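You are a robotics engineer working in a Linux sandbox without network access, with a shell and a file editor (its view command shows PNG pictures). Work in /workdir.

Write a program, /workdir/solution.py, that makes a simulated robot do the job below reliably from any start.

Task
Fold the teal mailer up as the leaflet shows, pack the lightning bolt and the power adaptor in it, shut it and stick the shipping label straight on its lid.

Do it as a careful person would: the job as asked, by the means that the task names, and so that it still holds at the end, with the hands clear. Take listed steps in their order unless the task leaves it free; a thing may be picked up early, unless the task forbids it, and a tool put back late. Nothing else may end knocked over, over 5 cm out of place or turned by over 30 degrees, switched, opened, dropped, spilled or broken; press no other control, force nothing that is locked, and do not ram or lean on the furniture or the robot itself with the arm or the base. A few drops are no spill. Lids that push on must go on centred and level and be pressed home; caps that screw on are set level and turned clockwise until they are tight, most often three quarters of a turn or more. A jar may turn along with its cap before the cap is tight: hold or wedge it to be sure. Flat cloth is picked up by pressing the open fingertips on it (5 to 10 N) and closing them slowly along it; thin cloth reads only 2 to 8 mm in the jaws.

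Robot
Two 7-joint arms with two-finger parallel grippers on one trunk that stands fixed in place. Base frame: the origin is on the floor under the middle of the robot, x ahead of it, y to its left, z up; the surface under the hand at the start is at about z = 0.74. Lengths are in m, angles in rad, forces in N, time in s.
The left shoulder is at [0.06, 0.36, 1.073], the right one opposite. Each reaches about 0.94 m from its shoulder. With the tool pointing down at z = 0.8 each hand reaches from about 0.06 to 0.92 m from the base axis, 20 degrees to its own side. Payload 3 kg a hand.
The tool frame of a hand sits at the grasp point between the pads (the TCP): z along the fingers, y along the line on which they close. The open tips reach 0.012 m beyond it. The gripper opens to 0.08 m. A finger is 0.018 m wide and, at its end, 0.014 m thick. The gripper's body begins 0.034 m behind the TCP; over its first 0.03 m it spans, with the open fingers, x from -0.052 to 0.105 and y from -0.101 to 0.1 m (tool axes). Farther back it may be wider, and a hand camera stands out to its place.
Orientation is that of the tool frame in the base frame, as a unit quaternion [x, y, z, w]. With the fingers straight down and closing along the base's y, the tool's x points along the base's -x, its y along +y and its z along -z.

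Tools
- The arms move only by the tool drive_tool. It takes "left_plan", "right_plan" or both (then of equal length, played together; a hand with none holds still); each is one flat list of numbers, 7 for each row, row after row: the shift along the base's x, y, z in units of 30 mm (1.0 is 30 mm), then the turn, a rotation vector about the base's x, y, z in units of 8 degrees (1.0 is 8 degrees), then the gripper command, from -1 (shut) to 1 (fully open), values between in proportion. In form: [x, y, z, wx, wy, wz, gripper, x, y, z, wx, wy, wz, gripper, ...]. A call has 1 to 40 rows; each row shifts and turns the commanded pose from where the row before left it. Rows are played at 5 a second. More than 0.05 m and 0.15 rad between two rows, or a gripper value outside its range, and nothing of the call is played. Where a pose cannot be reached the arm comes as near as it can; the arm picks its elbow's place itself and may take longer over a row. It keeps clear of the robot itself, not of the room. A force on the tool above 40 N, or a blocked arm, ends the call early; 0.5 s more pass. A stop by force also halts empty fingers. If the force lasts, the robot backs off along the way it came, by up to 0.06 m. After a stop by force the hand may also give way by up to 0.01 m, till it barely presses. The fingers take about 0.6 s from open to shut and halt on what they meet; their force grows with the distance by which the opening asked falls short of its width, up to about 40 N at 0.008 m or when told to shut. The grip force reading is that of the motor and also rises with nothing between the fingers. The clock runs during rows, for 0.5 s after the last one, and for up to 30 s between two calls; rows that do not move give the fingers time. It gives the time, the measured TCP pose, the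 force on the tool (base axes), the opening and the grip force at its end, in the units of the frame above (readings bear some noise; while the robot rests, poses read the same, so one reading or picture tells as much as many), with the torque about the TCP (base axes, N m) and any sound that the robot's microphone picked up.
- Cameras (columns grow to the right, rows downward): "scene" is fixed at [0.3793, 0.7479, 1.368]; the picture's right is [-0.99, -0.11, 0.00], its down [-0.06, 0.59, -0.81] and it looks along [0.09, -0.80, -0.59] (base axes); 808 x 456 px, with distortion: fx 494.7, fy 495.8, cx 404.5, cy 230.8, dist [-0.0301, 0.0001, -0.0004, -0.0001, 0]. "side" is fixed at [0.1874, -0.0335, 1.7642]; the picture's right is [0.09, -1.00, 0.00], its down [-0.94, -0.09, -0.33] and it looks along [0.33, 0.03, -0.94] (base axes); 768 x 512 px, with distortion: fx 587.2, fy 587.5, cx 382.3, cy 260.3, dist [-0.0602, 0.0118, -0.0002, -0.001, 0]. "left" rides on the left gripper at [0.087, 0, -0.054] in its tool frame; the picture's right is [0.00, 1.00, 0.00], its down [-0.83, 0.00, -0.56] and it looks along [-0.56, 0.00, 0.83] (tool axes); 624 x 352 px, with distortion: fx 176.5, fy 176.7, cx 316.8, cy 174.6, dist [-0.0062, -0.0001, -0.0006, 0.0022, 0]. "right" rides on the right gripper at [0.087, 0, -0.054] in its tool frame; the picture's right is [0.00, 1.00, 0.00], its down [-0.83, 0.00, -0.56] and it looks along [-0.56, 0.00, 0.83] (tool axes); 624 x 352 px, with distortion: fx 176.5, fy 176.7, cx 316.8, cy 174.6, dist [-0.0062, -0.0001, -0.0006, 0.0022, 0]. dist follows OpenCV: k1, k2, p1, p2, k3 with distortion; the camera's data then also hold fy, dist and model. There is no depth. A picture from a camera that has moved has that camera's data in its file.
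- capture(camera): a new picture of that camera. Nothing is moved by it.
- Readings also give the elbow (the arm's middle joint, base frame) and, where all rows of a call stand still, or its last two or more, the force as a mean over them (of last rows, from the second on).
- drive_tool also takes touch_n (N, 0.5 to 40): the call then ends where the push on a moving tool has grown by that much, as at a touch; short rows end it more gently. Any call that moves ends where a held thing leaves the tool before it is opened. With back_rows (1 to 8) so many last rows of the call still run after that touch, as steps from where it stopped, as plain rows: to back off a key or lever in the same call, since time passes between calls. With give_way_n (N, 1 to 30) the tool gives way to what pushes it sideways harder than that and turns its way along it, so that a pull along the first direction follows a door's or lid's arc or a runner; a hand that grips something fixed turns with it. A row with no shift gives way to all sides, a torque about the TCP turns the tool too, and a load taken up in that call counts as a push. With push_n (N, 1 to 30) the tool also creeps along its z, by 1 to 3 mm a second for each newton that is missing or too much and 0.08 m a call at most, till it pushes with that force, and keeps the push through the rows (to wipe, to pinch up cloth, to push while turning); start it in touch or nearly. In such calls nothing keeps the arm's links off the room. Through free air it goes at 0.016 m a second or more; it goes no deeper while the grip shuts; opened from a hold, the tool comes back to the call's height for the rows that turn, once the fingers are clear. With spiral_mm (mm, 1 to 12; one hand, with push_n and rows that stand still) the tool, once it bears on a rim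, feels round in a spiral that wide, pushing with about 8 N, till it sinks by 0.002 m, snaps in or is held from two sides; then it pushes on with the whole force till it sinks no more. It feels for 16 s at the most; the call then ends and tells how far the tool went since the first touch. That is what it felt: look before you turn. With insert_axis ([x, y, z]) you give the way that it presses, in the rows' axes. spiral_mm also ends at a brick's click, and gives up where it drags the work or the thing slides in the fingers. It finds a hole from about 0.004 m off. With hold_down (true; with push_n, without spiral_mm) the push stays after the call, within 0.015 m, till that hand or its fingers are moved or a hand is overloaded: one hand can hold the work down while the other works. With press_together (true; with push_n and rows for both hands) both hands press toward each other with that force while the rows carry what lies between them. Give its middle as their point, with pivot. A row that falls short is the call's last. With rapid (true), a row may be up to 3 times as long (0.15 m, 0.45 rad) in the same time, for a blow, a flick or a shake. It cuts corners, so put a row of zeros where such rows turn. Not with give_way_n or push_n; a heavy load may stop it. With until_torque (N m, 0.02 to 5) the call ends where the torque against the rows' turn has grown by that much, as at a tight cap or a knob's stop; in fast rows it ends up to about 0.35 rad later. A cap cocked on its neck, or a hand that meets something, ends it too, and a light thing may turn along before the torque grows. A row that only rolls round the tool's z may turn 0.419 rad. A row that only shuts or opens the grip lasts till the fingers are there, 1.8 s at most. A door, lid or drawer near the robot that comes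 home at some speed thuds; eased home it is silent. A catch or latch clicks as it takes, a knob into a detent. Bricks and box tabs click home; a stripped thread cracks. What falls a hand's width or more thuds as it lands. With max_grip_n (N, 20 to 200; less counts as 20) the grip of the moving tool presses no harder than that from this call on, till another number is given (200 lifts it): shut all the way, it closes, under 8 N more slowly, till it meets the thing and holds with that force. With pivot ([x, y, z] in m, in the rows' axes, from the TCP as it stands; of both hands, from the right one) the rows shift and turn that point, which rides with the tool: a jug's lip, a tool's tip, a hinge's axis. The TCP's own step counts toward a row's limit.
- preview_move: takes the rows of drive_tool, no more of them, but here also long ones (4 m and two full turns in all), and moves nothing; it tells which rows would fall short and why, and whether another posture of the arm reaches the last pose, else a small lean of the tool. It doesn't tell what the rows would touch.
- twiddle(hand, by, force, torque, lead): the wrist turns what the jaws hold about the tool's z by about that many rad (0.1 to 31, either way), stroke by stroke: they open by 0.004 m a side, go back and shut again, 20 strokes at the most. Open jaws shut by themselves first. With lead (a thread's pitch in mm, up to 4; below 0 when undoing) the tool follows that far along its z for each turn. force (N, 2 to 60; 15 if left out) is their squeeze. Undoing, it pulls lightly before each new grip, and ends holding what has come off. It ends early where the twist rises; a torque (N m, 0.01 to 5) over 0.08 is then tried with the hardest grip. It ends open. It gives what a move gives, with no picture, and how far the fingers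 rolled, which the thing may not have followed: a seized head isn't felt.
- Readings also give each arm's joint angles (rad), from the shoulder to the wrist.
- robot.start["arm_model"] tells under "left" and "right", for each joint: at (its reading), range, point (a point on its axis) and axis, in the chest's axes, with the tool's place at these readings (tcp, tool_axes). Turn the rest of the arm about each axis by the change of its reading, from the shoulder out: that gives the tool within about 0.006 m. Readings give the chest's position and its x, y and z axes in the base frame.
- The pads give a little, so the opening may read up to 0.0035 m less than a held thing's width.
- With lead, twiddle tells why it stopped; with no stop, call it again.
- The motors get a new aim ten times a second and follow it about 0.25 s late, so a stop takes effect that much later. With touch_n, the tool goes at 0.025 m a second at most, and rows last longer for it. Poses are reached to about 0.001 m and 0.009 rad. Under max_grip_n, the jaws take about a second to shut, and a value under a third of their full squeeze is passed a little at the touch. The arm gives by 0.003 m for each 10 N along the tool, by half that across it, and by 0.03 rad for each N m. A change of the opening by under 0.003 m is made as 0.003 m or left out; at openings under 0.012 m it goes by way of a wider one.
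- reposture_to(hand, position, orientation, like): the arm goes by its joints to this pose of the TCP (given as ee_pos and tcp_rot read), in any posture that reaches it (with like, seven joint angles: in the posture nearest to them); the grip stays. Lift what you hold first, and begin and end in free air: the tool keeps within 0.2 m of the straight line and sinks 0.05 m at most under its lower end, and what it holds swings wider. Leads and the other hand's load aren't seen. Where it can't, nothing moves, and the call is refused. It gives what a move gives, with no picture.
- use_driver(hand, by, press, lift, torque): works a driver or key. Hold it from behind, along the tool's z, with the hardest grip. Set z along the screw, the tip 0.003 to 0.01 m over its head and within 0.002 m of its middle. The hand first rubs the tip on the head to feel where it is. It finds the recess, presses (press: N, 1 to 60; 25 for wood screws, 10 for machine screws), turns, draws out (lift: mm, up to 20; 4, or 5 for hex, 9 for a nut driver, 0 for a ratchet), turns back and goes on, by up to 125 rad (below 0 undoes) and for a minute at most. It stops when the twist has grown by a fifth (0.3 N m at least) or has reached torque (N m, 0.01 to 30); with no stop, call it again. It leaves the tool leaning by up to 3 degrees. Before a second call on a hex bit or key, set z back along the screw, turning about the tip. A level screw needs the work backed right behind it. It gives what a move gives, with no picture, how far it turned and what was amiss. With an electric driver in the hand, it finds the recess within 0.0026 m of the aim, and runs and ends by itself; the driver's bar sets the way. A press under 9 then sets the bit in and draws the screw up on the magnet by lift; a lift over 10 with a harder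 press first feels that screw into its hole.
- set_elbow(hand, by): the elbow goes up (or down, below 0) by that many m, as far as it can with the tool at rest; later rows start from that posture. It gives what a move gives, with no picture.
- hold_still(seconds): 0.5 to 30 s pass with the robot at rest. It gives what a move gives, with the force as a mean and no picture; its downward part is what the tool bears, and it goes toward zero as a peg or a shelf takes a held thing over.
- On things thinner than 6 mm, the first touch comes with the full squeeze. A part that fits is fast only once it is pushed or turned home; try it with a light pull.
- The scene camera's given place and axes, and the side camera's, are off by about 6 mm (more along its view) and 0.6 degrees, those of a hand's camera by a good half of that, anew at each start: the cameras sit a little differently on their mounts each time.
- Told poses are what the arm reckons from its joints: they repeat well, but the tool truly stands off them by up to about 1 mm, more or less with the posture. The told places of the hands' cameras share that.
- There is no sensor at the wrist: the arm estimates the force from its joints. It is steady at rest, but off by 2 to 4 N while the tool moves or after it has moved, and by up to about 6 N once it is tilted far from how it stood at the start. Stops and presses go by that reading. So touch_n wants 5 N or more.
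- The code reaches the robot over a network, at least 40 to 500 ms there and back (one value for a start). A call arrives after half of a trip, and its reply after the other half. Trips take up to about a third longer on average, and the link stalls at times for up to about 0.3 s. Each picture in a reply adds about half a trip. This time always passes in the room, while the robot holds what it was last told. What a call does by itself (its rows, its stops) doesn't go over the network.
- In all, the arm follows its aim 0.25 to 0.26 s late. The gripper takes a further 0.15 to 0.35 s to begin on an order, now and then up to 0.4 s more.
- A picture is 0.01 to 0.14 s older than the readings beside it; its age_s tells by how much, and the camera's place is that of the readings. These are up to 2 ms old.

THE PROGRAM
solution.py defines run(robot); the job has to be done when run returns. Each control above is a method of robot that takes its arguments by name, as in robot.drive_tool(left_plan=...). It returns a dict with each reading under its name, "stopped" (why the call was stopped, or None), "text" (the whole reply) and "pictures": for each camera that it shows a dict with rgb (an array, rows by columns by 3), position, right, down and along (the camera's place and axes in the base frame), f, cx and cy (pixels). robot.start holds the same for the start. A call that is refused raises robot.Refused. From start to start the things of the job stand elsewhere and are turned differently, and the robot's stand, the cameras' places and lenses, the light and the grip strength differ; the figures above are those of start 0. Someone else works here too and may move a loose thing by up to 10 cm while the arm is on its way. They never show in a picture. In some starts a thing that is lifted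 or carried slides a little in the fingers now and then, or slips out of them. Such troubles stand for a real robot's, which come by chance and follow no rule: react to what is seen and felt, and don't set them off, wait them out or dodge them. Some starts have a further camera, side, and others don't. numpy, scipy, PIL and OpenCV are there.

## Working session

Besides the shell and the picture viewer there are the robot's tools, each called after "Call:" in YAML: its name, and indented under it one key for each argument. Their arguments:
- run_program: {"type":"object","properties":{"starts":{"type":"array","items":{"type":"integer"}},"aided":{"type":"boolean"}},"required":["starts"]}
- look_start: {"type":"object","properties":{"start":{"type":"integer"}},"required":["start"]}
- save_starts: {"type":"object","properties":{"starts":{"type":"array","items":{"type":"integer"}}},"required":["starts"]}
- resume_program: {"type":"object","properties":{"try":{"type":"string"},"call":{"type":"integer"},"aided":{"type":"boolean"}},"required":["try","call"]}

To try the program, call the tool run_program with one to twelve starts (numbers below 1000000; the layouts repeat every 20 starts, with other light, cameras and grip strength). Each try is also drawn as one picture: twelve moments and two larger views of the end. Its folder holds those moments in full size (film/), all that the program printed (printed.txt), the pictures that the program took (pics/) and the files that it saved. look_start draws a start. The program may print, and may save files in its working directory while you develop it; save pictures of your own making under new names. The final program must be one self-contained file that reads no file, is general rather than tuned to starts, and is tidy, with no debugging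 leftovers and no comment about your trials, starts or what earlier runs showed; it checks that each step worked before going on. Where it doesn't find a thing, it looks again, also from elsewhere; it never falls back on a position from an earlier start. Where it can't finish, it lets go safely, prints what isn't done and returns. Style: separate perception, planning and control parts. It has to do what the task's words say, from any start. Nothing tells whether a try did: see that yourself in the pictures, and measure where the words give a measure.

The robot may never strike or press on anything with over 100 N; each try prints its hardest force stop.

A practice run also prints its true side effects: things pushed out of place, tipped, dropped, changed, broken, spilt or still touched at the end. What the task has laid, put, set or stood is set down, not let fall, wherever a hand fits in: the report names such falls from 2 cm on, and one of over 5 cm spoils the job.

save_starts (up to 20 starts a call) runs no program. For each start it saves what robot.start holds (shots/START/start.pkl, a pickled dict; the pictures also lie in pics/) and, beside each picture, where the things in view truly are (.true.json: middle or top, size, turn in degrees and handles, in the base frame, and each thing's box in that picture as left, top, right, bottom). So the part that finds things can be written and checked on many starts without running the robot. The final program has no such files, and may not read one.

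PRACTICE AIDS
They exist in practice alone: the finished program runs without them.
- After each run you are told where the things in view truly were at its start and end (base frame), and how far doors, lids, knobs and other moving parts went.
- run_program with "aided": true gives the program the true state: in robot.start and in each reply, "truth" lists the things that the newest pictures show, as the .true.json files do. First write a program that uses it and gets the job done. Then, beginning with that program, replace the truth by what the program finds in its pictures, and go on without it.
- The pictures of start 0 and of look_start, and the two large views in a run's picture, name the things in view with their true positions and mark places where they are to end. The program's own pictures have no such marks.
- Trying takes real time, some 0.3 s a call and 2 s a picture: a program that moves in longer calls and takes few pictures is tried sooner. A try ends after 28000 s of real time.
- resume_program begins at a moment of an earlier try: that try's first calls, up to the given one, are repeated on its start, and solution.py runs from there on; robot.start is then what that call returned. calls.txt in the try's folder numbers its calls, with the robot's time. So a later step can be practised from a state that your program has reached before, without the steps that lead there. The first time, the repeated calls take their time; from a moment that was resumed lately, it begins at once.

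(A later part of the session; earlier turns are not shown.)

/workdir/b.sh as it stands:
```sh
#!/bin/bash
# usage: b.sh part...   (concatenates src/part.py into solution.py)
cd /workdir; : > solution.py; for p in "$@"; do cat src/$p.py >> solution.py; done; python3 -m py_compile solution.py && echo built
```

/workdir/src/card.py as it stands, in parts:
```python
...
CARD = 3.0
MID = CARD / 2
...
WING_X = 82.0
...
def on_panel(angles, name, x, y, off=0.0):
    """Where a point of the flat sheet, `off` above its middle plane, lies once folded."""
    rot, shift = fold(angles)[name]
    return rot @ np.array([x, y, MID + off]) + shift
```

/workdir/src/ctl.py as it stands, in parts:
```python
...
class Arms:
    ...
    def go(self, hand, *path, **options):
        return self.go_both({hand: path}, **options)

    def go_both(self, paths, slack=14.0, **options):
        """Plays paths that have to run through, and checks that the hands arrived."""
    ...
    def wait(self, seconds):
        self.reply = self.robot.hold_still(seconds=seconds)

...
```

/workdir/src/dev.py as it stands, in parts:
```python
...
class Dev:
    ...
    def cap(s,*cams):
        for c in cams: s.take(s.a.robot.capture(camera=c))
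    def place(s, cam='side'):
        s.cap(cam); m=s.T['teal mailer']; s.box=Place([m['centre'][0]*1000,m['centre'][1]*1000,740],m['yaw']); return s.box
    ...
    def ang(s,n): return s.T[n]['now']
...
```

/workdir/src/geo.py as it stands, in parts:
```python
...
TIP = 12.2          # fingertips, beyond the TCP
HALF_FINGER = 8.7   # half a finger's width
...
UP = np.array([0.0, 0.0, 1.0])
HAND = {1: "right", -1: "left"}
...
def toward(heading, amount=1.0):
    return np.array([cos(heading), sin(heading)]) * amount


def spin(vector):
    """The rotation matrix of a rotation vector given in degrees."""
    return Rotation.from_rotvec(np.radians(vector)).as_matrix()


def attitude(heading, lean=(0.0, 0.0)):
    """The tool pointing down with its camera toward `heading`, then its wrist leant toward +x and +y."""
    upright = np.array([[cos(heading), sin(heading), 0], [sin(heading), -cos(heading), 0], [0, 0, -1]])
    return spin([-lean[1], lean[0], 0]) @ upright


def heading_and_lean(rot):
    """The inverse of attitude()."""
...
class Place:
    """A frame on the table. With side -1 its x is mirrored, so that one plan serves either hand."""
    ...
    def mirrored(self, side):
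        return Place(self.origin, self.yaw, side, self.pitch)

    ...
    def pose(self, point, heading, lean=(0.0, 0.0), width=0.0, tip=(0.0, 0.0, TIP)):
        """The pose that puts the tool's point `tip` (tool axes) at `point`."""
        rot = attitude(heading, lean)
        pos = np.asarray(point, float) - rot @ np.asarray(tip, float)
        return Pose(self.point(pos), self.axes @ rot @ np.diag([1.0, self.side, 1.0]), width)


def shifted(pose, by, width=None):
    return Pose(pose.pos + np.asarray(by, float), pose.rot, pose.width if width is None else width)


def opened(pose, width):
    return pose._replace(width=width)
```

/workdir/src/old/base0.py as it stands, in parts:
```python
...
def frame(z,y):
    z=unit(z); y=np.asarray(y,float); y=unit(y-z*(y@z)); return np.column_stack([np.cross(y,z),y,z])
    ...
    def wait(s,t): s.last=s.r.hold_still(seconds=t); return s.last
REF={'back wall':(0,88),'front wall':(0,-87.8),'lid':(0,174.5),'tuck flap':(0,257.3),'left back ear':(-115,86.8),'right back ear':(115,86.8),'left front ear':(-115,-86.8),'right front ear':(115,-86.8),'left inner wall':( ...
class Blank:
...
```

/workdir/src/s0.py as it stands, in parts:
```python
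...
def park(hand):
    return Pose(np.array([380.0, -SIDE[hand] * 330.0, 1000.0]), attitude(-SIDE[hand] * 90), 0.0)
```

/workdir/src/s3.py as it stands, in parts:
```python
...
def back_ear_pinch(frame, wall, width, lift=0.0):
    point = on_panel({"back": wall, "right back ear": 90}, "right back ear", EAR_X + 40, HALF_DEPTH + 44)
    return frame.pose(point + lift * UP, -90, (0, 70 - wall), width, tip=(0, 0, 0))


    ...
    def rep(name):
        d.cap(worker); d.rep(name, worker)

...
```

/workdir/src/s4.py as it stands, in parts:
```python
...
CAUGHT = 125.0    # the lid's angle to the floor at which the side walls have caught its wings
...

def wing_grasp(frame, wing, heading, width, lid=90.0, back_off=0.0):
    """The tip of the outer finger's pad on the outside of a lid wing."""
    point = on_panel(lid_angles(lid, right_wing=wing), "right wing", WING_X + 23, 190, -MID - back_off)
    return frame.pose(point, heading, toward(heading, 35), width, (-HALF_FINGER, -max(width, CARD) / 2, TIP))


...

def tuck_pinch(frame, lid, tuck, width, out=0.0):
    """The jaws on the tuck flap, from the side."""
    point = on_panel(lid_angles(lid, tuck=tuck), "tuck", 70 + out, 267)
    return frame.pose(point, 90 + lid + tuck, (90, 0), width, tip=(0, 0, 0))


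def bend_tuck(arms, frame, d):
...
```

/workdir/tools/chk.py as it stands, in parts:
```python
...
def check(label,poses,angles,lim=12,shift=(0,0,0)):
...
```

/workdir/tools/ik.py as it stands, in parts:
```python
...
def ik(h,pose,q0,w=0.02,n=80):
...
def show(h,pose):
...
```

View /workdir/view/m.png

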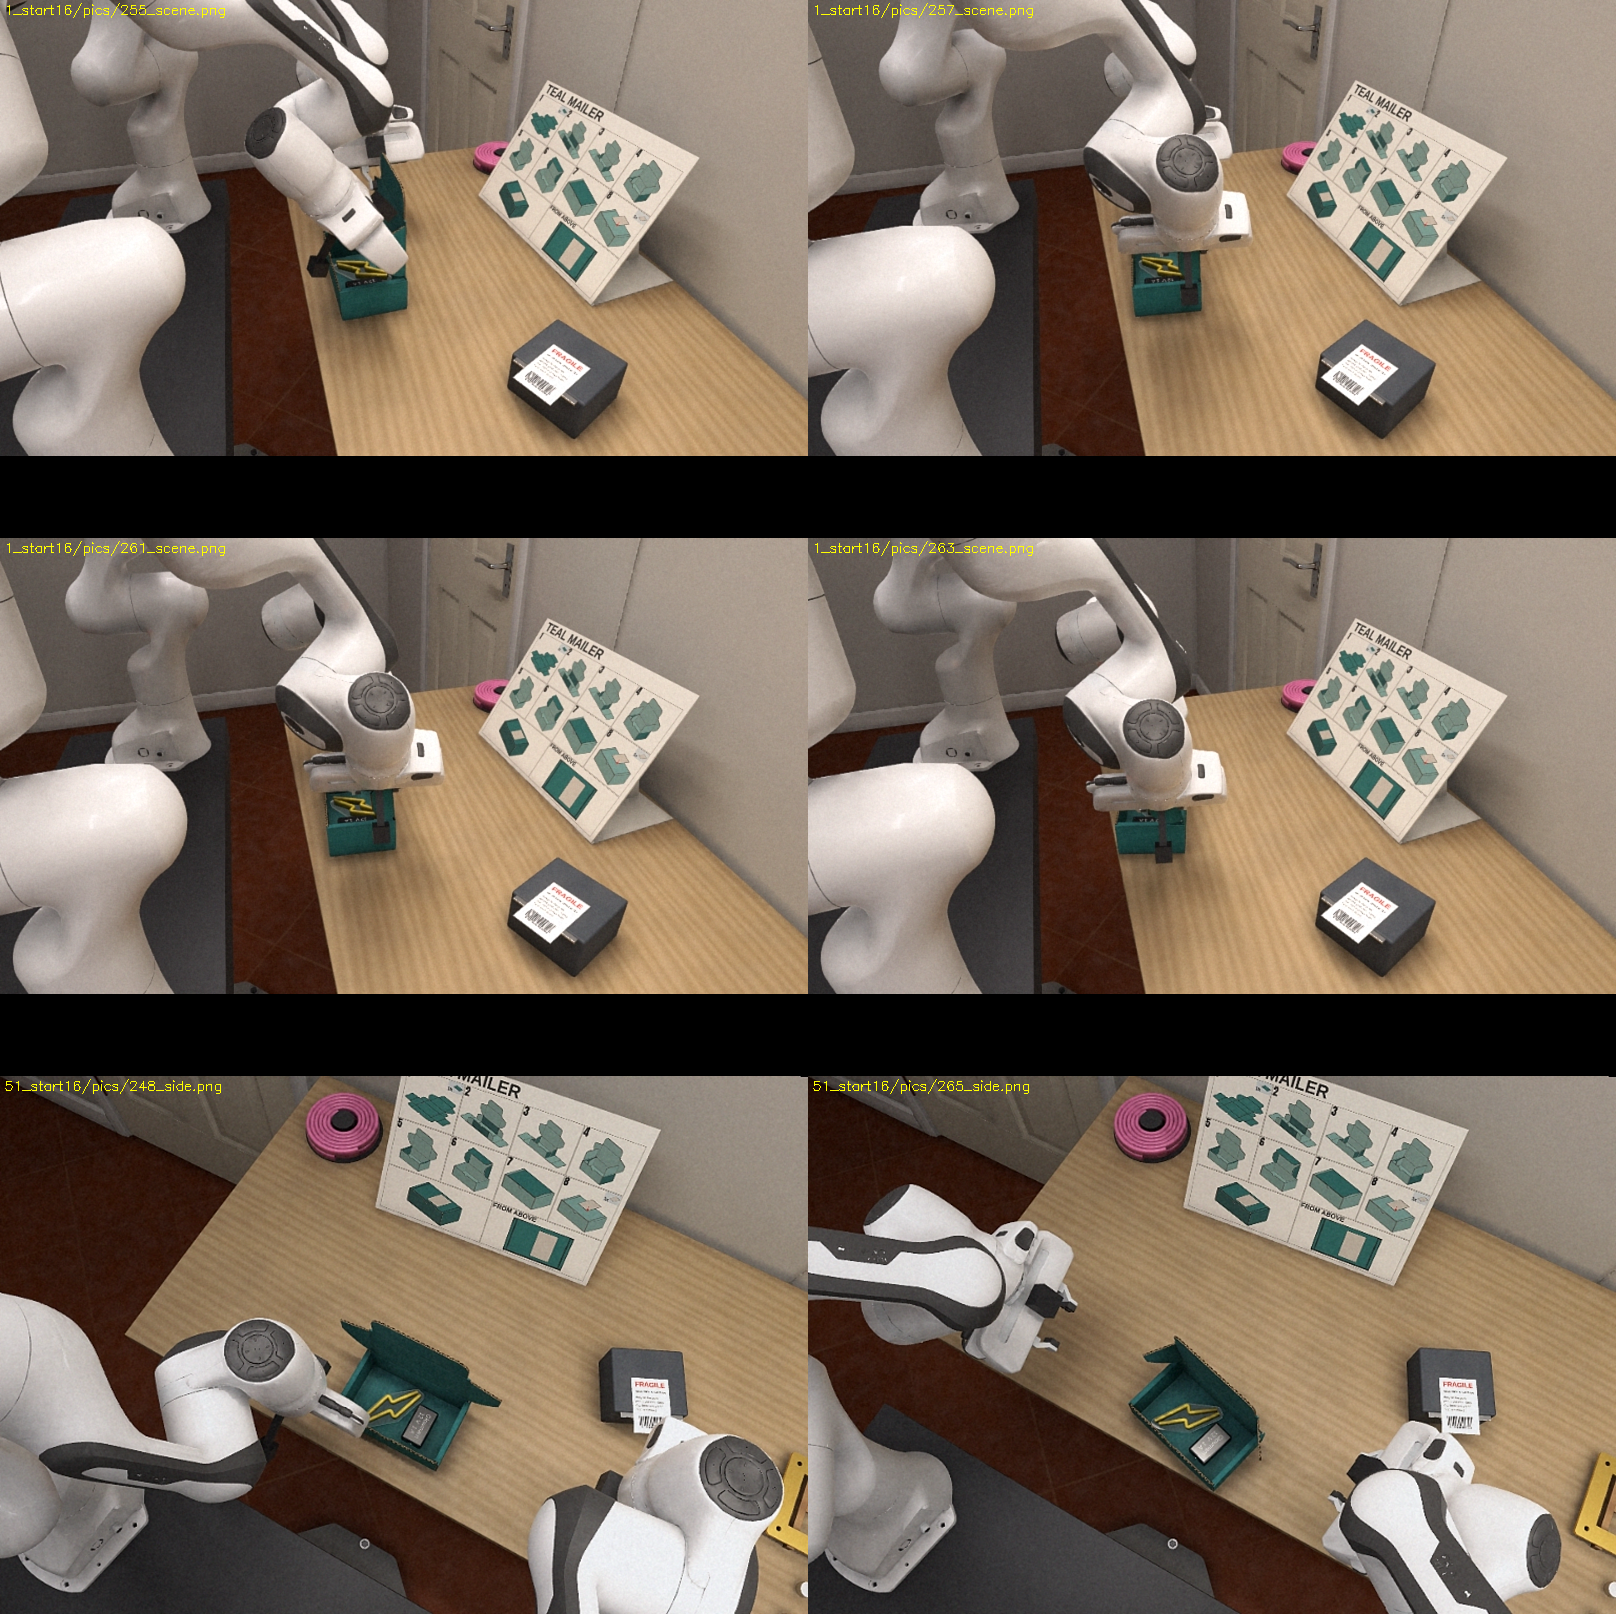

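```bash
cd /workdir && cat tools/ik.py; cat > /tmp/w.py <<'E'
exec(open('/workdir/tools/chk.py').read())
STANDING=89
def lid_angles(lid, **more):
    return {"back": STANDING, "lid": lid - STANDING, **{name.replace("_", " "): angle for name, angle in more.items()}}
BASE={'front':90,'right outer':90,'left outer':90,'right top':90,'left top':90,'right inner':90,'left inner':90,'right front ear':90,'left front ear':90,'right back ear':90,'left back ear':90}
def wg(frame, wing, heading, width, r, s, lean, lid=90.0):
    point = on_panel(lid_angles(lid, right_wing=wing), "right wing", WING_X + r, 119.4+s, -MID)
    return frame.pose(point, heading, toward(heading, lean), width, (-HALF_FINGER, -max(width, CARD) / 2, TIP))
for r,lean in ((23,35),(33,35),(33,50),(33,60),(38,50),(38,60)):
  for th in (45,55,60,65):
    check(f'r{r} lean{lean} th{th}',[wg(f,th,-th,3,r,66,lean) for f in (O,M)],{**BASE,**lid_angles(90,right_wing=th,left_wing=th)},lim=8)
E
python3 /tmp/w.py | sed 's/[01]finger\/[a-z]* wing -*[0-9]*; //g'
```

```text
import pickle,numpy as np
from scipy.spatial.transform import Rotation as R_
from scipy.optimize import least_squares
_s=pickle.load(open('/workdir/shots/16/start.pkl','rb')); AM=_s['arm_model']; CH=np.array(_s['chest position'])
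def fk(h,q):
    m=AM[h]; Rm=np.eye(3); t=np.zeros(3); pts=[]; axs=[]
    for i in range(7):
        p=np.array(m['point'][i]); ax=np.array(m['axis'][i]); ax=ax/np.linalg.norm(ax)
        pts.append(Rm@p+t+CH); axs.append(Rm@ax)
        r=R_.from_rotvec(ax*(q[i]-m['at'][i])).as_matrix()
        t=Rm@(p-r@p)+t; Rm=Rm@r
    return (Rm@np.array(m['tcp'])+t+CH)*1000, Rm@np.array(m['tool_axes']).T, np.array(pts)*1000, np.array(axs)
def ik(h,pose,q0,w=0.02,n=80):
    lo,hi=np.array(AM[h]['range']).T; q=np.array(q0,float)
    for it in range(n):
        p,r,pts,axs=fk(h,q); e=np.r_[(pose.pos-p)/300,R_.from_matrix(pose.rot@r.T).as_rotvec()]
        if np.abs(e).max()<2e-4: break
        J=np.vstack([np.cross(axs,(p-pts)/300).T,axs.T])
        free=np.ones(7,bool)
        for _ in range(3):
            Jf=J*free; dq=Jf.T@np.linalg.solve(Jf@Jf.T+w*w*np.eye(6),e)
            bad=((q<=lo)&(dq<0))|((q>=hi)&(dq>0))
            if not bad.any(): break
            free&=~bad
        q=np.clip(q+dq/max(1,np.abs(dq).max()/0.3),lo,hi)
    return q,np.abs(e).max()
def sols(h,pose,N=60,seed=0):
    lo,hi=np.array(AM[h]['range']).T; rng=np.random.default_rng(seed); out=[]
    for _ in range(N):
        q0=rng.uniform([-1,-1,-1.5,1.5,-2.5,0,-3],[2,1.5,1.5,2.8,2.5,2,2]); q,e=ik(h,pose,q0)
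        if e<1e-3: out.append(q)
    return np.array(out)
def show(h,pose):
    S=sols(h,pose); rows=[]
    for q in S:
        el=fk(h,q)[2][3]; rows.append((np.degrees(np.arctan2(el[1]*(-1 if h=='right' else 1)-360,el[2]-1073)),q,el))
    last=None
    for a,q,el in sorted(rows,key=lambda r:r[0]):
        key=(int(a//15),q[5]>0,abs(q[4])>1.57)
        if key!=last: print(f'{a:5.0f}',np.round(q,2),el.round())
        last=key
r23 lean35 th45 HH body-body 78
r23 lean35 th55 HH body-body 45
r23 lean35 th60 HH body-body 29
r23 lean35 th65 HH body-body 15
r33 lean35 th45 HH body-body 92
r33 lean35 th55 HH body-body 56
r33 lean35 th60 HH body-body 39
r33 lean35 th65 HH body-body 23
r33 lean50 th45 HH body-body 108
r33 lean50 th55 HH body-body 69
r33 lean50 th60 HH body-body 50
r33 lean50 th65 HH body-body 33
r33 lean60 th45 HH body-body 116
r33 lean60 th55 HH body-body 76
r33 lean60 th60 HH body-body 56
r33 lean60 th65 HH body-body 38
r38 lean50 th45 HH body-body 115
r38 lean50 th55 HH body-body 74
r38 lean50 th60 HH body-body 55
r38 lean50 th65 HH body-body 37
r38 lean60 th45 HH body-body 123
r38 lean60 th55 HH body-body 82
r38 lean60 th60 HH body-body 61
r38 lean60 th65 HH body-body 42
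```

```bash
cd /workdir && python3 - <<'E'
import re
s=open('src/s4.py').read()
a=s.index('def wing_grasp'); b=s.index('def tuck_pinch')
s=s[:a]+'''def wing_grasp(frame, wing, heading, width, lid=90.0, back_off=0.0, reach=33.0):
    """The tip of the outer finger's pad on the outside of a lid wing."""
    point = on_panel(lid_angles(lid, right_wing=wing), "right wing", WING_X + reach, 187, -MID - back_off)
    return frame.pose(point, heading, toward(heading, 45), width, (-HALF_FINGER, -max(width, CARD) / 2, TIP))


def fold_wings(arms, box, d):
    frames = {hand: box.mirrored(side) for side, hand in HAND.items()}

    def both(path, **options):
        arms.go_both({hand: path(frame) for hand, frame in frames.items()}, **options)

    def around(frame):
        return wing_grasp(frame, 0, 0, 60, back_off=28.5)

    both(lambda f: [shifted(around(f), f.axes @ (110, 0, 60))])
    both(lambda f: [20.0, around(f)])
    both(lambda f: [opened(around(f), 0)] * 2); d.rep('pinched', 'left', 'right')
    both(lambda f: [wing_grasp(f, angle, -angle, 0) for angle in range(5, 61, 5)])
    arms.wait(3); d.cap('scene'); d.rep('turned', 'left', 'right')
    for keys in ((60, -58, 10), (64, -52, 20)), ((70, -44, 32), (78, -36, 42)), ((86, -28, 46), (96, -20, 46)):
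        both(lambda f: [wing_grasp(f, *key) for key in keys], turn=4, loose=True)
        d.cap('scene'); d.rep('in', 'left', 'right')
    both(lambda f: [wing_grasp(f, 96, -20, 46, lid) for lid in np.linspace(90, CAUGHT + 3, 14)], loose=True)
    d.cap('scene'); d.rep('down', 'left', 'right')
    both(lambda f: [wing_grasp(f, 90, -10, 50, CAUGHT, 40), shifted(wing_grasp(f, 90, -10, 50, CAUGHT, 140), 80 * UP)], loose=True)
    d.cap('side'); d.rep('caught', 'left', 'right')


'''+s[b:]
open('src/s4.py','w').write(s)
E
cat > src/x4.py <<'E'

def main(a,d):
    box=d.place(); d.J=True
    fold_wings(a,box,d)
    if d.ang('lid')<20: return
    a.go('right',park('right'))
    box=d.place(); d.J=True
    bend_tuck(a,box.mirrored(-1),d)
E
./b.sh geo card ctl dev s0 s2 s3 s4 x4
```

```text
built
```

Call:
resume_program:
  try: "050_start16"
  call: 196
  aided: true

```text
start 16: the program ran to its end; ended at 571 s after 17 calls; force stops 0; side effects: none; picture: runs/052_start16/film.png
truly, at the start (base frame, m): teal mailer middle [0.423, 0.002, 0.741], turned -82.0 degrees; lightning bolt middle [0.537, 0.267, 0.748], turned -145.0 degrees; teal mailer inside top [0.427, 0.002, 0.743], turned -82.0 degrees; power adaptor middle [0.549, 0.404, 0.751], turned 160.0 degrees; shipping label middle [0.602, -0.355, 0.815], turned -65.0 degrees; label feeder middle [0.637, -0.339, 0.777], turned -65.0 degrees; teal mailer left lid wing middle [0.582, 0.13, 0.741], turned to 0.0 degrees (shut 90.0, open 0.0); teal mailer right back ear middle [0.525, -0.1, 0.741], turned to 0.0 degrees (shut 90.0, open 0.0); teal mailer right inner wall middle [0.45, -0.191, 0.741], turned to 0.0 degrees (shut 90.0, open 0.0); teal mailer right wall top middle [0.445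, -0.157, 0.741], turned to 0.0 degrees (shut 90.0, open 0.0); teal mailer left back ear middle [0.493, 0.127, 0.741], turned to 0.0 degrees (shut 90.0, open 0.0); teal mailer right lid wing middle [0.611, -0.079, 0.741], turned to 0.0 degrees (shut 90.0, open 0.0); teal mailer right outer wall middle [0.44, -0.122, 0.741], turned to -0.0 degrees (shut 90.0, open 0.0); teal mailer left inner wall middle [0.397, 0.194, 0.741], turned to 0.0 degrees (shut 90.0, open 0.0); pink neon reel middle [0.875, 0.38, 0.758], turned 12.0 degrees; teal mailer left wall top middle [0.401, 0.16, 0.741], turned to 0.0 degrees (shut 90.0, open 0.0)
truly, at the end (base frame, m): teal mailer middle [0.412, -0.005, 0.741], turned -91.0 degrees; lightning bolt middle [0.413, 0.016, 0.751], turned -46.0 degrees; teal mailer inside top [0.416, -0.005, 0.743], turned -91.0 degrees; power adaptor middle [0.406, -0.042, 0.754], turned 179.0 degrees; shipping label middle [0.602, -0.355, 0.815], turned -65.0 degrees; teal mailer right lid wing middle [0.446, -0.102, 0.859], turned to 52.6 degrees (shut 90.0, open 0.0); teal mailer left lid wing middle [0.449, 0.091, 0.859], turned to 51.8 degrees (shut 90.0, open 0.0); teal mailer right wall top middle [0.411, -0.095, 0.805], turned to 89.4 degrees (shut 90.0, open 0.0); teal mailer left wall top middle [0.413, 0.085, 0.805], turned to 86.9 degrees (shut 90.0, open 0.0); teal mailer right outer wall middle [0.411, -0.099, 0.773], turned to 89.6 degrees (shut 90.0, open 0.0); teal mailer left outer wall middle [0.413, 0.088, 0.773], turned to 89.6 degrees (shut 90.0, open 0.0); teal mailer left front ear middle [0.381, 0.085, 0.772], turned to 89.5 degrees (shut 90.0, open 0.0); teal mailer right inner wall middle [0.411, -0.092, 0.774], turned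 to 89.9 degrees (shut 90.0, open 0.0); teal mailer left inner wall middle [0.413, 0.081, 0.774], turned to 92.4 degrees (shut 90.0, open 0.0); teal mailer tuck flap middle [0.461, -0.006, 0.942], turned to 0.5 degrees (shut 90.0, open 0.0); teal mailer lid middle [0.466, -0.006, 0.859], turned to 3.5 degrees (shut 90.0, open 0.0)
truly, parts that move: teal mailer left lid wing turns from 90 (shut) to 0 (open) degrees: 0 at the start, -0.4 to 94.8 on the way, 51.8 at the end; teal mailer right back ear turns from 90 (shut) to 0 (open) degrees: 0 at the start, 0 to 0 on the way, 0 at the end; teal mailer right inner wall turns from 90 (shut) to 0 (open) degrees: 0 at the start, 0 to 89.9 on the way, 89.9 at the end; teal mailer right wall top turns from 90 (shut) to 0 (open) degrees: 0 at the start, 0 to 89.5 on the way, 89.4 at the end; teal mailer left back ear turns from 90 (shut) to 0 (open) degrees: 0 at the start, 0 to 0 on the way, 0 at the end; teal mailer right lid wing turns from 90 (shut) to 0 (open) degrees: 0 at the start, -0.6 to 96.8 on the way, 52.6 at the end; teal mailer right outer wall turns from 90 (shut) to 0 (open) degrees: -0 at the start, -0 to 89.6 on the way, 89.6 at the end; teal mailer left inner wall turns from 90 (shut) to 0 (open) degrees: 0 at the start, 0 to 92.4 on the way, 92.4 at the end
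543 pinched: l[-129.4   57.7  134.6] w2.6 F[0.5 0.5 3.3] J[ 0.7  0.2 -0.4  2.5  1.5  0.8 -2.5] r[129.5  57.2 134.6] w2.6 F[-0.4  0.3  1.7] J[ 0.7  0.2 -0.3  2.5  1.4  0.8 -2.5] box[-1.  0.  2.] -90/0 lfe=90 liw=92 low=90 lwt=87 riw=90 row=90 rwt=90
554 turned: l[-106.1   15.9  135.2] w2.6 F[2.2 0.9 4.1] J[ 2.3  0.9 -1.4  2.7  2.5  0.6 -1.6] r[106.   15.3 135.2] w2.6 F[-1.4  2.3  3.2] J[ 2.3  0.8 -1.4  2.7  2.6  0.5 -1.8] box[-0. -1.  1.] -90/0 lfe=90 liw=92 llw=60 low=90 lwt=87 riw=90 rlw=60 row=90 rwt=89
556 in: l[-99.9  10.4 134.4] w19.8 F[-1.6  2.5  0.3] J[ 2.3  0.9 -1.4  2.7  2.5  0.7 -1.7] r[ 99.9  10.5 135. ] w19.8 F[2.  0.2 0.2] J[ 2.3  0.8 -1.4  2.7  2.5  0.6 -1.9] box[-0. -2.  2.] -90/0 lfe=90 liw=92 llw=56 low=90 lwt=87 l=4 riw=90 rlw=56 row=90 rwt=89
559 in: l[-90.7   0.  134.8] w42.1 F[-3.7  2.3  0.9] J[ 2.3  0.9 -1.5  2.7  2.4  0.9 -1.9] r[ 90.9  -0.5 135. ] w41.9 F[ 6.6  1.6 -0.6] J[ 2.3  0.8 -1.5  2.7  2.4  0.8 -2. ] box[-0. -4.  2.] -90/0 lfe=90 liw=92 llw=70 low=90 lwt=87 l=4 riw=90 rlw=71 row=90 rwt=89
562 in: l[-86.9  -2.  135.2] w46.3 F[-2.3  1.3  1.1] J[ 2.2  0.9 -1.5  2.7  2.2  1.2 -2.1] r[ 87.   -2.5 135.3] w46.0 F[ 2.8 -0.7 -1.8] J[ 2.2  0.8 -1.5  2.7  2.1  1.1 -2.2] box[-0. -4.  1.] -90/0 lfe=90 liw=92 llw=95 low=90 lwt=87 l=3 riw=90 rlw=97 row=90 rwt=89
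567 down: l[-85.9 -36.6 100. ] w46.3 F[1.3 1.5 1.1] J[ 2.2  0.9 -1.4  2.8  2.3  1.1 -2.1] r[ 85.9 -36.8  99.6] w46.0 F[ 2.4 -1.6  2.1] J[ 2.2  0.8 -1.4  2.8  2.3  1.1 -2.2] box[-0. -3.  1.] -91/0 fw=89 lfe=90 liw=92 llw=76 low=90 lwt=87 l=4 riw=90 rlw=78 row=90 rwt=89
570 caught: l[-233.9  -34.9  183.8] w50.2 F[2.1 3.1 2.1] J[ 2.1  1.  -1.9  2.9  1.7  1.6 -2.4] r[233.8 -35.9 183.6] w49.9 F[-0.1  0.5 -0.1] J[ 2.1  0.8 -2.   2.9  1.6  1.5 -2.4] box[-0. -3.  1.] -91/0 lfe=90 liw=92 llw=52 low=90 lwt=87 l=4 riw=90 rlw=53 row=90 rwt=89
```

```bash
cd /workdir && cat > /tmp/w.py <<'E'
exec(open('/workdir/tools/chk.py').read()); exec(open('/workdir/tools/ik.py').read())
np.set_printoptions(precision=2,suppress=True,linewidth=200)
STANDING=89
def lid_angles(lid, **more):
    return {"back": STANDING, "lid": lid - STANDING, **{name.replace("_", " "): angle for name, angle in more.items()}}
BASE={'front':90,'right outer':90,'left outer':90,'right top':90,'left top':90,'right inner':90,'left inner':90,'right front ear':90,'left front ear':90,'right back ear':90,'left back ear':90}
def wg(frame, wing, heading, width, r, s, lean, lid=90.0, follow=1):
    point = on_panel(lid_angles(lid, right_wing=wing), "right wing", WING_X + r, 119.4+s, -MID)
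    rot=spin([(lid-90)*follow,0,0])@attitude(heading,toward(heading,lean))
    return frame.pose(point, *heading_and_lean(rot), width, (-HALF_FINGER, -max(width, CARD) / 2, TIP))
print(np.array(AM['right']['range']).T)
for lean in (15,20,25):
  for lid in (90,128):
    check(f'lean{lean} lid{lid}',[wg(O,91,-91,3,35,68,lean,lid),wg(M,96,-15,46,33,68,45,lid,0)],{**BASE,**lid_angles(lid,right_wing=91,left_wing=96)},lim=12)
for X,yaw in((415,-90),(480,-90),(415,-70),(415,-110)):
  B=Place([X,0,740],yaw)
  for lid in (90,128):
    print(X,yaw,lid); show('right',wg(B,91,-91,3,35,68,22,lid))
E
python3 /tmp/w.py | sed 's/[01]finger\/[a-z]* wing -*[0-9]*; //g'
```

```text
[[-2.86 -1.73 -2.86  0.1  -2.86 -0.58 -3.65]
 [ 2.86  1.73  2.86  3.04  2.86  3.12  2.08]]
lean15 lid90 0block/tuck 6; HH body-block 58
lean15 lid128 0block/tuck 6; 1block/tuck 7; HH body-finger 45
lean20 lid90 0block/tuck 12; HH body-finger 57
lean20 lid128 0block/tuck 12; 1block/tuck 7; HH body-finger 44
lean25 lid90 HH body-finger 55
lean25 lid128 1block/tuck 7; HH body-finger 44
415 -90 90
  -85 [-0.73 -1.46  1.67  2.57  1.66  1.04 -0.15] [-121.  -89. 1098.]
  -50 [-0.83 -0.84  1.79  2.58  1.33  0.48 -0.1 ] [ -46. -123. 1272.]
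  -49 [-1.32 -0.76  1.79  2.26 -2.08 -0.58 -3.34] [  80. -116. 1289.]
  -40 [ 1.68  0.56 -1.1   2.18 -2.55 -0.44 -2.9 ] [ 112. -153. 1320.]
  -39 [-0.92 -0.59  1.86  2.62  1.05  0.26  0.05] [   4. -157. 1323.]
  -32 [-1.86 -0.39  2.66  2.14  2.86 -0.42 -2.02] [ 150. -192. 1338.]
  -30 [ 2.13  0.39 -1.26  2.69  0.55  0.12  0.42] [  50. -197. 1356.]
  -29 [ 2.13  0.38 -1.26  2.69  0.5   0.11  0.45] [  53. -199. 1357.]
  -24 [ 0.51  0.36  0.45  2.25  2.13 -0.55 -1.33] [ 201. -241. 1342.]
  -23 [ 2.04  0.27 -1.31  2.71 -0.16  0.09  0.95] [  85. -232. 1373.]
  -23 [ 0.43  0.37  0.53  2.26  2.08 -0.57 -1.29] [ 207. -246. 1341.]
  -22 [ 2.02  0.25 -1.31  2.71 -0.26  0.09  1.02] [  89. -237. 1374.]
  -14 [ 1.44  0.1  -0.84  2.64 -0.9   0.2   1.5 ] [ 132. -284. 1383.]
    9 [-0.79  0.42  1.39  2.57 -1.43  0.61  1.8 ] [ 219. -406. 1355.]
   90 [-0.91  1.57  1.58  2.6  -1.94  1.63  1.7 ] [ 319. -558. 1074.]
415 -90 128
 -120 [-0.37 -1.73  2.2   2.6   2.02  0.36  0.22] [-200. -188.  976.]
 -105 [-0.48 -1.59  2.19  2.57  2.08  0.22  0.06] [-189. -156. 1018.]
  -96 [ 2.5   1.6  -1.35  2.74 -0.92 -0.52 -3.64] [-143. -106. 1047.]
  -93 [ 2.56  1.47 -0.96  2.51  2.22  0.09 -0.18] [-169. -128. 1059.]
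  -82 [-0.72 -1.32  2.11  2.4   2.76 -0.04 -0.92] [-132.  -98. 1110.]
  -81 [-0.68 -1.36  1.92  2.83 -0.38 -0.4   2.08] [-135. -101. 1112.]
  -81 [ 2.42  1.32 -1.04  2.39  2.81 -0.04 -0.98] [-130.  -97. 1113.]
  -81 [-0.69 -1.36  1.92  2.83 -0.37 -0.4   2.07] [-135. -101. 1112.]
  -81 [-0.72 -1.31  2.1   2.39  2.82 -0.04 -0.99] [-130.  -97. 1113.]
  -81 [-0.69 -1.35  1.92  2.83 -0.36 -0.4   2.06] [-134. -101. 1113.]
  -81 [-0.73 -1.31  2.1   2.39  2.83 -0.05 -1.01] [-129.  -97. 1114.]
  -76 [ 2.42  1.26 -1.11  2.84  0.02 -0.38  1.72] [-124.  -98. 1136.]
  -74 [-0.75 -1.21  2.09  2.84  0.22 -0.39  1.54] [-117.  -96. 1147.]
  -66 [ 2.35  1.12 -1.26  2.47 -2.38  0.02 -2.4 ] [ -92.  -95. 1189.]
  -40 [ 2.14  0.58 -1.14  2.62 -2.01  0.47 -3.12] [  15. -150. 1320.]
  -29 [ 1.73  0.31 -0.77  2.66 -2.03  0.74 -3.28] [  93. -201. 1357.]
  -14 [ 0.05  0.31  0.84  2.71 -2.12  1.11 -3.49] [ 206. -291. 1357.]
    1 [-0.37  0.61  1.2   2.74 -2.23  1.37 -3.65] [ 279. -362. 1315.]
   85 [-0.73  1.44  1.22  2.82 -2.77  1.89  2.08] [ 347. -515. 1087.]
480 -90 90
  -68 [-1.   -1.14  1.76  2.41  1.5   0.75 -0.24] [ -29.  -69. 1192.]
  -57 [-1.06 -0.92  1.84  2.42  1.35  0.55 -0.2 ] [   1.  -91. 1248.]
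  -49 [-1.61 -0.75  1.99  2.04 -2.23 -0.58 -3.24] [ 144. -124. 1282.]
  -47 [-1.15 -0.7   1.93  2.45  1.15  0.36 -0.1 ] [  38. -122. 1296.]
  -42 [ 1.37  0.6  -0.88  1.97 -2.66 -0.49 -2.87] [ 167. -155. 1304.]
  -42 [ 1.92  0.58 -1.14  2.47  0.97  0.27  0.01] [  61. -143. 1318.]
  -39 [ 1.28  0.56 -0.74  1.95 -2.86 -0.47 -2.68] [ 176. -166. 1309.]
  -35 [ 1.81  0.46 -1.06  2.51  0.67  0.17  0.22] [  88. -172. 1339.]
  -34 [ 0.99  0.47 -0.3   1.95  2.86 -0.47 -2.15] [ 199. -194. 1318.]
  -34 [ 1.79  0.43 -1.04  2.52  0.59  0.15  0.28] [  93. -178. 1342.]
  -28 [-1.5  -0.34  2.17  2.55  0.14  0.11  0.62] [ 117. -207. 1356.]
  -26 [ 0.45  0.47  0.39  2.03  2.23 -0.58 -1.59] [ 236. -239. 1320.]
  -26 [-1.59 -0.3   2.22  2.55 -0.1   0.11  0.8 ] [ 128. -221. 1361.]
  -15 [ 0.72  0.18 -0.2   2.49 -0.85  0.22  1.36] [ 173. -282. 1369.]
    1 [-0.47  0.35  0.99  2.43 -1.28  0.48  1.63] [ 225. -366. 1355.]
  104 [-0.88  1.73  1.59  2.45 -2.04  1.7   1.53] [ 322. -548. 1026.]
480 -90 128
 -111 [-0.65 -1.73  2.11  2.45  2.22  0.32 -0.13] [-140. -119.  982.]
  -88 [-0.91 -1.46  1.88  2.69 -0.43 -0.52  2.08] [ -71.  -61. 1082.]
  -86 [ 2.25  1.38 -1.07  2.31  2.75  0.05 -1.  ] [ -83.  -67. 1095.]
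  -81 [-0.96 -1.31  2.    2.71 -0.07 -0.49  1.69] [ -57.  -59. 1121.]
  -74 [ 2.09  1.16 -1.    2.7   0.35 -0.51  1.26] [ -31.  -58. 1157.]
  -69 [ 2.13  1.11 -1.2   2.33 -2.61  0.08 -2.24] [ -31.  -68. 1186.]
  -47 [ 1.93  0.68 -1.09  2.47 -2.19  0.39 -3.  ] [  48. -121. 1295.]
  -37 [ 1.68  0.46 -0.87  2.51 -2.16  0.58 -3.2 ] [ 101. -166. 1333.]
  -25 [ 0.93  0.29 -0.15  2.55 -2.18  0.82 -3.39] [ 169. -232. 1353.]
  -12 [ 0.01  0.38  0.74  2.58 -2.23  1.04 -3.56] [ 232. -302. 1345.]
   72 [-0.76  1.33  1.25  2.69 -2.71  1.68  2.08] [ 341. -518. 1124.]
   75 [ 2.38 -1.35 -1.9   2.69 -2.73  1.69  2.06] [ 341. -521. 1115.]
415 -70 90
  -79 [-0.85 -1.37  1.67  2.52  1.76  1.03 -0.63] [ -85.  -72. 1127.]
  -62 [-0.89 -1.06  1.73  2.51  1.64  0.75 -0.67] [ -54.  -89. 1216.]
  -51 [-0.95 -0.84  1.8   2.51  1.53  0.55 -0.67] [ -19. -113. 1271.]
  -35 [ 1.48  0.5  -1.02  2.2  -2.26 -0.41 -3.65] [ 147. -179. 1330.]
  -28 [ 1.78  0.3  -0.94  2.6   0.86  0.05 -0.29] [  97. -210. 1361.]
  -27 [ 0.87  0.35 -0.12  2.11  2.8  -0.35 -2.41] [ 187. -226. 1342.]
  -26 [ 1.71  0.26 -0.9   2.62  0.69  0.02 -0.16] [ 106. -221. 1365.]
  -21 [ 1.52  0.2  -0.83  2.67  0.06 -0.02  0.33] [ 127. -247. 1372.]
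  -19 [ 0.26  0.38  0.63  2.23  2.08 -0.46 -1.71] [ 221. -266. 1342.]
  -19 [-1.71 -0.18  2.35  2.66 -0.19 -0.01  0.53] [ 134. -256. 1374.]
  -17 [ 1.25  0.16 -0.67  2.64 -0.5   0.    0.77] [ 145. -268. 1375.]
  -15 [ 0.01  0.48  0.92  2.27  1.87 -0.57 -1.55] [ 249. -293. 1331.]
  -14 [ 0.95  0.14 -0.42  2.61 -0.77  0.03  0.98] [ 157. -282. 1375.]
    0 [-0.5   0.28  1.    2.53 -1.33  0.28  1.37] [ 207. -361. 1365.]
  104 [-0.96  1.73  1.56  2.56 -2.03  1.57  1.24] [ 306. -569. 1023.]
415 -70 128
 -114 [ 2.66  1.73 -1.01  2.6   2.81  0.52 -0.79] [-178. -156.  981.]
  -53 [ 2.19  0.82 -1.17  2.59 -2.85  0.5  -2.35] [ -24. -109. 1265.]
  -41 [ 2.01  0.56 -1.1   2.63 -2.73  0.59 -2.71] [  41. -147. 1320.]
  -26 [ 1.46  0.27 -0.65  2.67 -2.66  0.74 -3.1 ] [ 127. -220. 1361.]
  -12 [ 0.12  0.24  0.59  2.7  -2.65  0.89 -3.39] [ 196. -298. 1363.]
    2 [-0.45  0.44  1.07  2.73 -2.68  1.01 -3.63] [ 246. -369. 1341.]
415 -110 90
  -91 [-0.63 -1.57  1.66  2.57  1.52  1.15  0.33] [-146. -107. 1067.]
  -73 [-0.66 -1.29  1.69  2.58  1.38  0.91  0.36] [-132. -107. 1150.]
  -57 [-0.7  -1.02  1.72  2.6   1.2   0.67  0.43] [-100. -120. 1227.]
  -47 [ 1.81  0.69 -1.17  2.14 -2.62 -0.58 -2.4 ] [  79. -122. 1296.]
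  -37 [-1.73 -0.45  2.6   2.12  2.86 -0.54 -1.61] [ 134. -169. 1328.]
  -33 [-0.79 -0.51  1.74  2.69  0.46  0.3   0.92] [   1. -184. 1342.]
  -26 [-0.83 -0.36  1.68  2.71 -0.01  0.26  1.26] [  39. -215. 1365.]
  -12 [ 1.51  0.04 -0.8   2.65 -0.86  0.42  1.86] [ 123. -295. 1387.]
    0 [-0.73  0.27  1.43  2.6  -1.18  0.65  2.06] [ 185. -362. 1375.]
  105 [-0.8   1.72  1.63  2.6  -1.94  1.93  2.07] [ 338. -526. 1030.]
415 -110 128
 -103 [-0.37 -1.58  2.08  2.62  1.12  0.5   1.09] [-208. -178. 1031.]
  -82 [ 2.66  1.35 -1.07  2.66  0.76  0.31  1.33] [-187. -148. 1103.]
  -75 [-0.94 -1.18  2.2   2.13  2.86 -0.5  -0.99] [ -68.  -69. 1150.]
  -74 [ 2.18  1.15 -0.9   2.14  2.77 -0.51 -0.9 ] [ -63.  -69. 1156.]
  -73 [-0.53 -1.24  2.04  2.69  0.47  0.24  1.54] [-170. -138. 1139.]
  -73 [-1.   -1.11  2.29  2.15  2.65 -0.53 -0.78] [ -55.  -68. 1165.]
  -67 [-0.58 -1.15  1.99  2.71  0.12  0.21  1.79] [-153. -132. 1171.]
  -45 [ 2.32  0.71 -1.18  2.62 -1.07  0.46 -3.64] [ -40. -140. 1293.]
  -27 [ 1.09  0.27  0.01  2.58 -1.52  1.04 -3.46] [ 136. -214. 1355.]
  -25 [ 0.65  0.3   0.43  2.58 -1.58  1.15 -3.46] [ 170. -232. 1353.]
  -11 [-0.15  0.76  1.2   2.59 -1.84  1.67 -3.52] [ 307. -319. 1282.]
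    8 [-0.31  1.16  1.32  2.62 -2.07  2.02 -3.65] [ 368. -375. 1180.]
```

```bash
cd /workdir && tail -14 runs/052_start16/calls.txt; cat > src/x4.py <<'E'

def main(a,d):
    d.J=False
    box=d.box=Place([411.5,-5,740],-90.3)
    frames = {hand: box.mirrored(side) for side, hand in HAND.items()}
    def both(path, **options):
        a.go_both({hand: path(frame) for hand, frame in frames.items()}, **options)
    def wg(f,wing,lid,r,s):
        point = on_panel(lid_angles(lid, right_wing=wing), "right wing", WING_X + r, 119.4+s, -MID)
        return f.pose(point, -20, toward(-20, 50), 46, (-HALF_FINGER, -23, TIP))
    both(lambda f:[wg(f,96,90,19,80)],step=5,loose=True); d.cap('side'); d.rep('r19','left','right')
    for lid in range(95,136,5):
        both(lambda f:[wg(f,96,lid,19,79)],step=3,loose=True); d.cap('side'); d.rep(lid,'left','right')
    a.wait(3)
    both(lambda f: [wing_grasp(f, 90, -10, 50, CAUGHT, 40), shifted(wing_grasp(f, 90, -10, 50, CAUGHT, 140), 80 * UP)], loose=True)
    d.cap('side'); d.rep('caught', 'left', 'right')
E
./b.sh geo card ctl dev s0 s2 s3 s4 x4
```

```text
200 543.2 s drive_tool
201 550.2 s drive_tool
202 554.2 s hold_still
203 554.7 s capture
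204 556.5 s drive_tool
205 557.0 s capture
206 559.4 s drive_tool
207 559.9 s capture
208 562.4 s drive_tool
209 562.8 s capture
210 566.9 s drive_tool
211 567.4 s capture
212 569.6 s drive_tool
213 570.2 s capture
built
```

Call:
resume_program:
  try: "052_start16"
  call: 209
  aided: true

```text
start 16: the program ran to its end; ended at 594 s after 23 calls; force stops 0; side effects: none; picture: runs/053_start16/film.png
truly, at the start (base frame, m): teal mailer middle [0.423, 0.002, 0.741], turned -82.0 degrees; lightning bolt middle [0.537, 0.267, 0.748], turned -145.0 degrees; teal mailer inside top [0.427, 0.002, 0.743], turned -82.0 degrees; power adaptor middle [0.549, 0.404, 0.751], turned 160.0 degrees; shipping label middle [0.602, -0.355, 0.815], turned -65.0 degrees; label feeder middle [0.637, -0.339, 0.777], turned -65.0 degrees; teal mailer left lid wing middle [0.582, 0.13, 0.741], turned to 0.0 degrees (shut 90.0, open 0.0); teal mailer right back ear middle [0.525, -0.1, 0.741], turned to 0.0 degrees (shut 90.0, open 0.0); teal mailer right inner wall middle [0.45, -0.191, 0.741], turned to 0.0 degrees (shut 90.0, open 0.0); teal mailer right wall top middle [0.445, -0.157, 0.741], turned to 0.0 degrees (shut 90.0, open 0.0); teal mailer left back ear middle [0.493, 0.127, 0.741], turned to 0.0 degrees (shut 90.0, open 0.0); teal mailer right lid wing middle [0.611, -0.079, 0.741], turned to 0.0 degrees (shut 90.0, open 0.0); teal mailer right outer wall middle [0.44, -0.122, 0.741], turned to -0.0 degrees (shut 90.0, open 0.0); teal mailer left inner wall middle [0.397, 0.194, 0.741], turned to 0.0 degrees (shut 90.0, open 0.0); pink neon reel middle [0.875, 0.38, 0.758], turned 12.0 degrees; teal mailer left wall top middle [0.401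, 0.16, 0.741], turned to 0.0 degrees (shut 90.0, open 0.0)
truly, at the end (base frame, m): teal mailer middle [0.404, -0.003, 0.741], turned -92.0 degrees; lightning bolt middle [0.405, 0.018, 0.751], turned -47.0 degrees; teal mailer inside top [0.408, -0.003, 0.743], turned -92.0 degrees; power adaptor middle [0.396, -0.039, 0.754], turned 177.0 degrees; shipping label middle [0.602, -0.355, 0.815], turned -65.0 degrees; teal mailer right lid wing middle [0.429, -0.1, 0.857], turned to 53.7 degrees (shut 90.0, open 0.0); teal mailer left lid wing middle [0.436, 0.09, 0.857], turned to 56.5 degrees (shut 90.0, open 0.0); teal mailer left wall top middle [0.407, 0.087, 0.805], turned to 86.9 degrees (shut 90.0, open 0.0); teal mailer right wall top middle [0.4, -0.093, 0.805], turned to 89.4 degrees (shut 90.0, open 0.0); teal mailer left outer wall middle [0.407, 0.09, 0.773], turned to 89.6 degrees (shut 90.0, open 0.0); teal mailer left front ear middle [0.375, 0.088, 0.772], turned to 89.5 degrees (shut 90.0, open 0.0); teal mailer right outer wall middle [0.4, -0.097, 0.773], turned to 89.6 degrees (shut 90.0, open 0.0); teal mailer left inner wall middle [0.407, 0.083, 0.774], turned to 92.5 degrees (shut 90.0, open 0.0); teal mailer right inner wall middle [0.4, -0.089, 0.774], turned to 89.9 degrees (shut 90.0, open 0.0); teal mailer tuck flap middle [0.441, -0.005, 0.941], turned to 0.5 degrees (shut 90.0, open 0.0); teal mailer lid middle [0.452, -0.005, 0.859], turned to 6.0 degrees (shut 90.0, open 0.0)
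truly, parts that move: teal mailer left lid wing turns from 90 (shut) to 0 (open) degrees: 0 at the start, -0.4 to 97.4 on the way, 56.5 at the end; teal mailer right back ear turns from 90 (shut) to 0 (open) degrees: 0 at the start, 0 to 0 on the way, 0 at the end; teal mailer right inner wall turns from 90 (shut) to 0 (open) degrees: 0 at the start, 0 to 89.9 on the way, 89.9 at the end; teal mailer right wall top turns from 90 (shut) to 0 (open) degrees: 0 at the start, 0 to 89.5 on the way, 89.4 at the end; teal mailer left back ear turns from 90 (shut) to 0 (open) degrees: 0 at the start, 0 to 0 on the way, 0 at the end; teal mailer right lid wing turns from 90 (shut) to 0 (open) degrees: 0 at the start, -0.6 to 96.8 on the way, 53.7 at the end; teal mailer right outer wall turns from 90 (shut) to 0 (open) degrees: -0 at the start, -0 to 89.6 on the way, 89.6 at the end; teal mailer left inner wall turns from 90 (shut) to 0 (open) degrees: 0 at the start, 0 to 92.5 on the way, 92.5 at the end
565 r19: l[-87.   12.  145.1] w46.3 F[-0.5  2.1  1.8] r[ 87.   12.6 144.9] w46.0 F[ 3.  -1.7 -2.1] box[ 4. 15.  6.] -91/3 lfe=90 liw=92 llw=96 low=90 lwt=87 l=2 riw=90 rlw=95 row=90 rwt=89
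567 95: l[-87.5   4.2 142. ] w46.3 F[-2.4  4.1  3.4] r[ 87.2   5.6 142.5] w46.0 F[ 3.  -0.6  0.6] box[ 3. 13.  6.] -91/2 lfe=90 liw=92 llw=96 low=90 lwt=87 l=6 riw=90 rlw=94 row=90 rwt=89
569 100: l[-87.8  -1.6 139.7] w46.3 F[-0.3  2.3  3.4] r[ 87.   -1.1 139.9] w46.0 F[ 3.1 -1.3  0.6] box[2. 3. 4.] -92/1 lfe=90 liw=92 llw=97 low=90 lwt=87 l=6 riw=90 rlw=93 row=90 rwt=89
572 105: l[-87.3  -7.7 137.4] w46.3 F[0.3 3.8 3.4] r[ 87.2  -7.8 136.8] w46.0 F[2.1 1.8 0.8] box[ 0. -2.  3.] -92/1 lfe=90 liw=92 llw=96 low=90 lwt=87 l=6 riw=90 rlw=94 row=90 rwt=89
574 110: l[-87.2 -14.4 133.2] w46.3 F[-1.1  2.1  3.9] r[ 87.4 -13.4 133.2] w46.0 F[2.7 1.3 1.1] box[-1. -5.  1.] -92/0 lfe=90 liw=92 llw=96 low=90 lwt=87 l=8 riw=90 rlw=94 row=90 rwt=89
577 115: l[-87.  -19.6 129.2] w46.3 F[-0.   3.2  3.4] r[ 86.9 -19.3 129.4] w46.0 F[1.6 1.6 3.6] box[-1. -6.  1.] -93/0 lfe=90 liw=92 llw=97 low=90 lwt=87 l=12 riw=90 rlw=94 row=90 rwt=89
579 120: l[-86.9 -25.5 124.5] w46.3 F[0.3 3.8 3.2] r[ 87.4 -25.  124.1] w46.0 F[2.6 0.5 3.4] box[-2. -6.  1.] -93/0 lfe=90 liw=92 llw=97 low=90 lwt=87 l=14 riw=90 rlw=92 row=90 rwt=89
581 125: l[-86.8 -29.5 119.6] w46.3 F[-0.7  3.4  4.1] r[ 87.6 -29.6 119.6] w46.0 F[1.2 0.3 2.6] box[-1. -7.  1.] -93/0 lfe=90 liw=92 llw=96 low=90 lwt=87 l=14 riw=90 rlw=92 row=90 rwt=89
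584 130: l[-86.9 -34.3 114. ] w46.3 F[0.1 1.5 3. ] r[ 87.  -33.9 113.7] w46.0 F[ 3.8 -1.6  0.7] box[-2. -8.  1.] -92/0 fw=89 lfe=90 liw=92 llw=96 low=90 lwt=87 l=12 riw=90 rlw=91 row=90 rwt=89
586 135: l[-87.5 -38.3 107.7] w46.3 F[1.  1.7 3.3] r[ 87.  -38.1 107.8] w46.0 F[0.3 4.3 3.4] box[-2. -8.  1.] -92/0 fw=90 lfe=90 liw=92 llw=95 low=90 lwt=87 l=11 riw=90 rlw=91 row=90 rwt=89
593 caught: l[-232.3  -35.5  183.2] w50.2 F[1.5 1.5 2.8] r[232.7 -35.5 182.6] w49.9 F[-0.7 -0.9 -2.1] box[-2. -8.  1.] -92/0 lfe=90 liw=92 llw=56 low=90 lwt=87 l=6 riw=90 rlw=54 row=90 rwt=89
```

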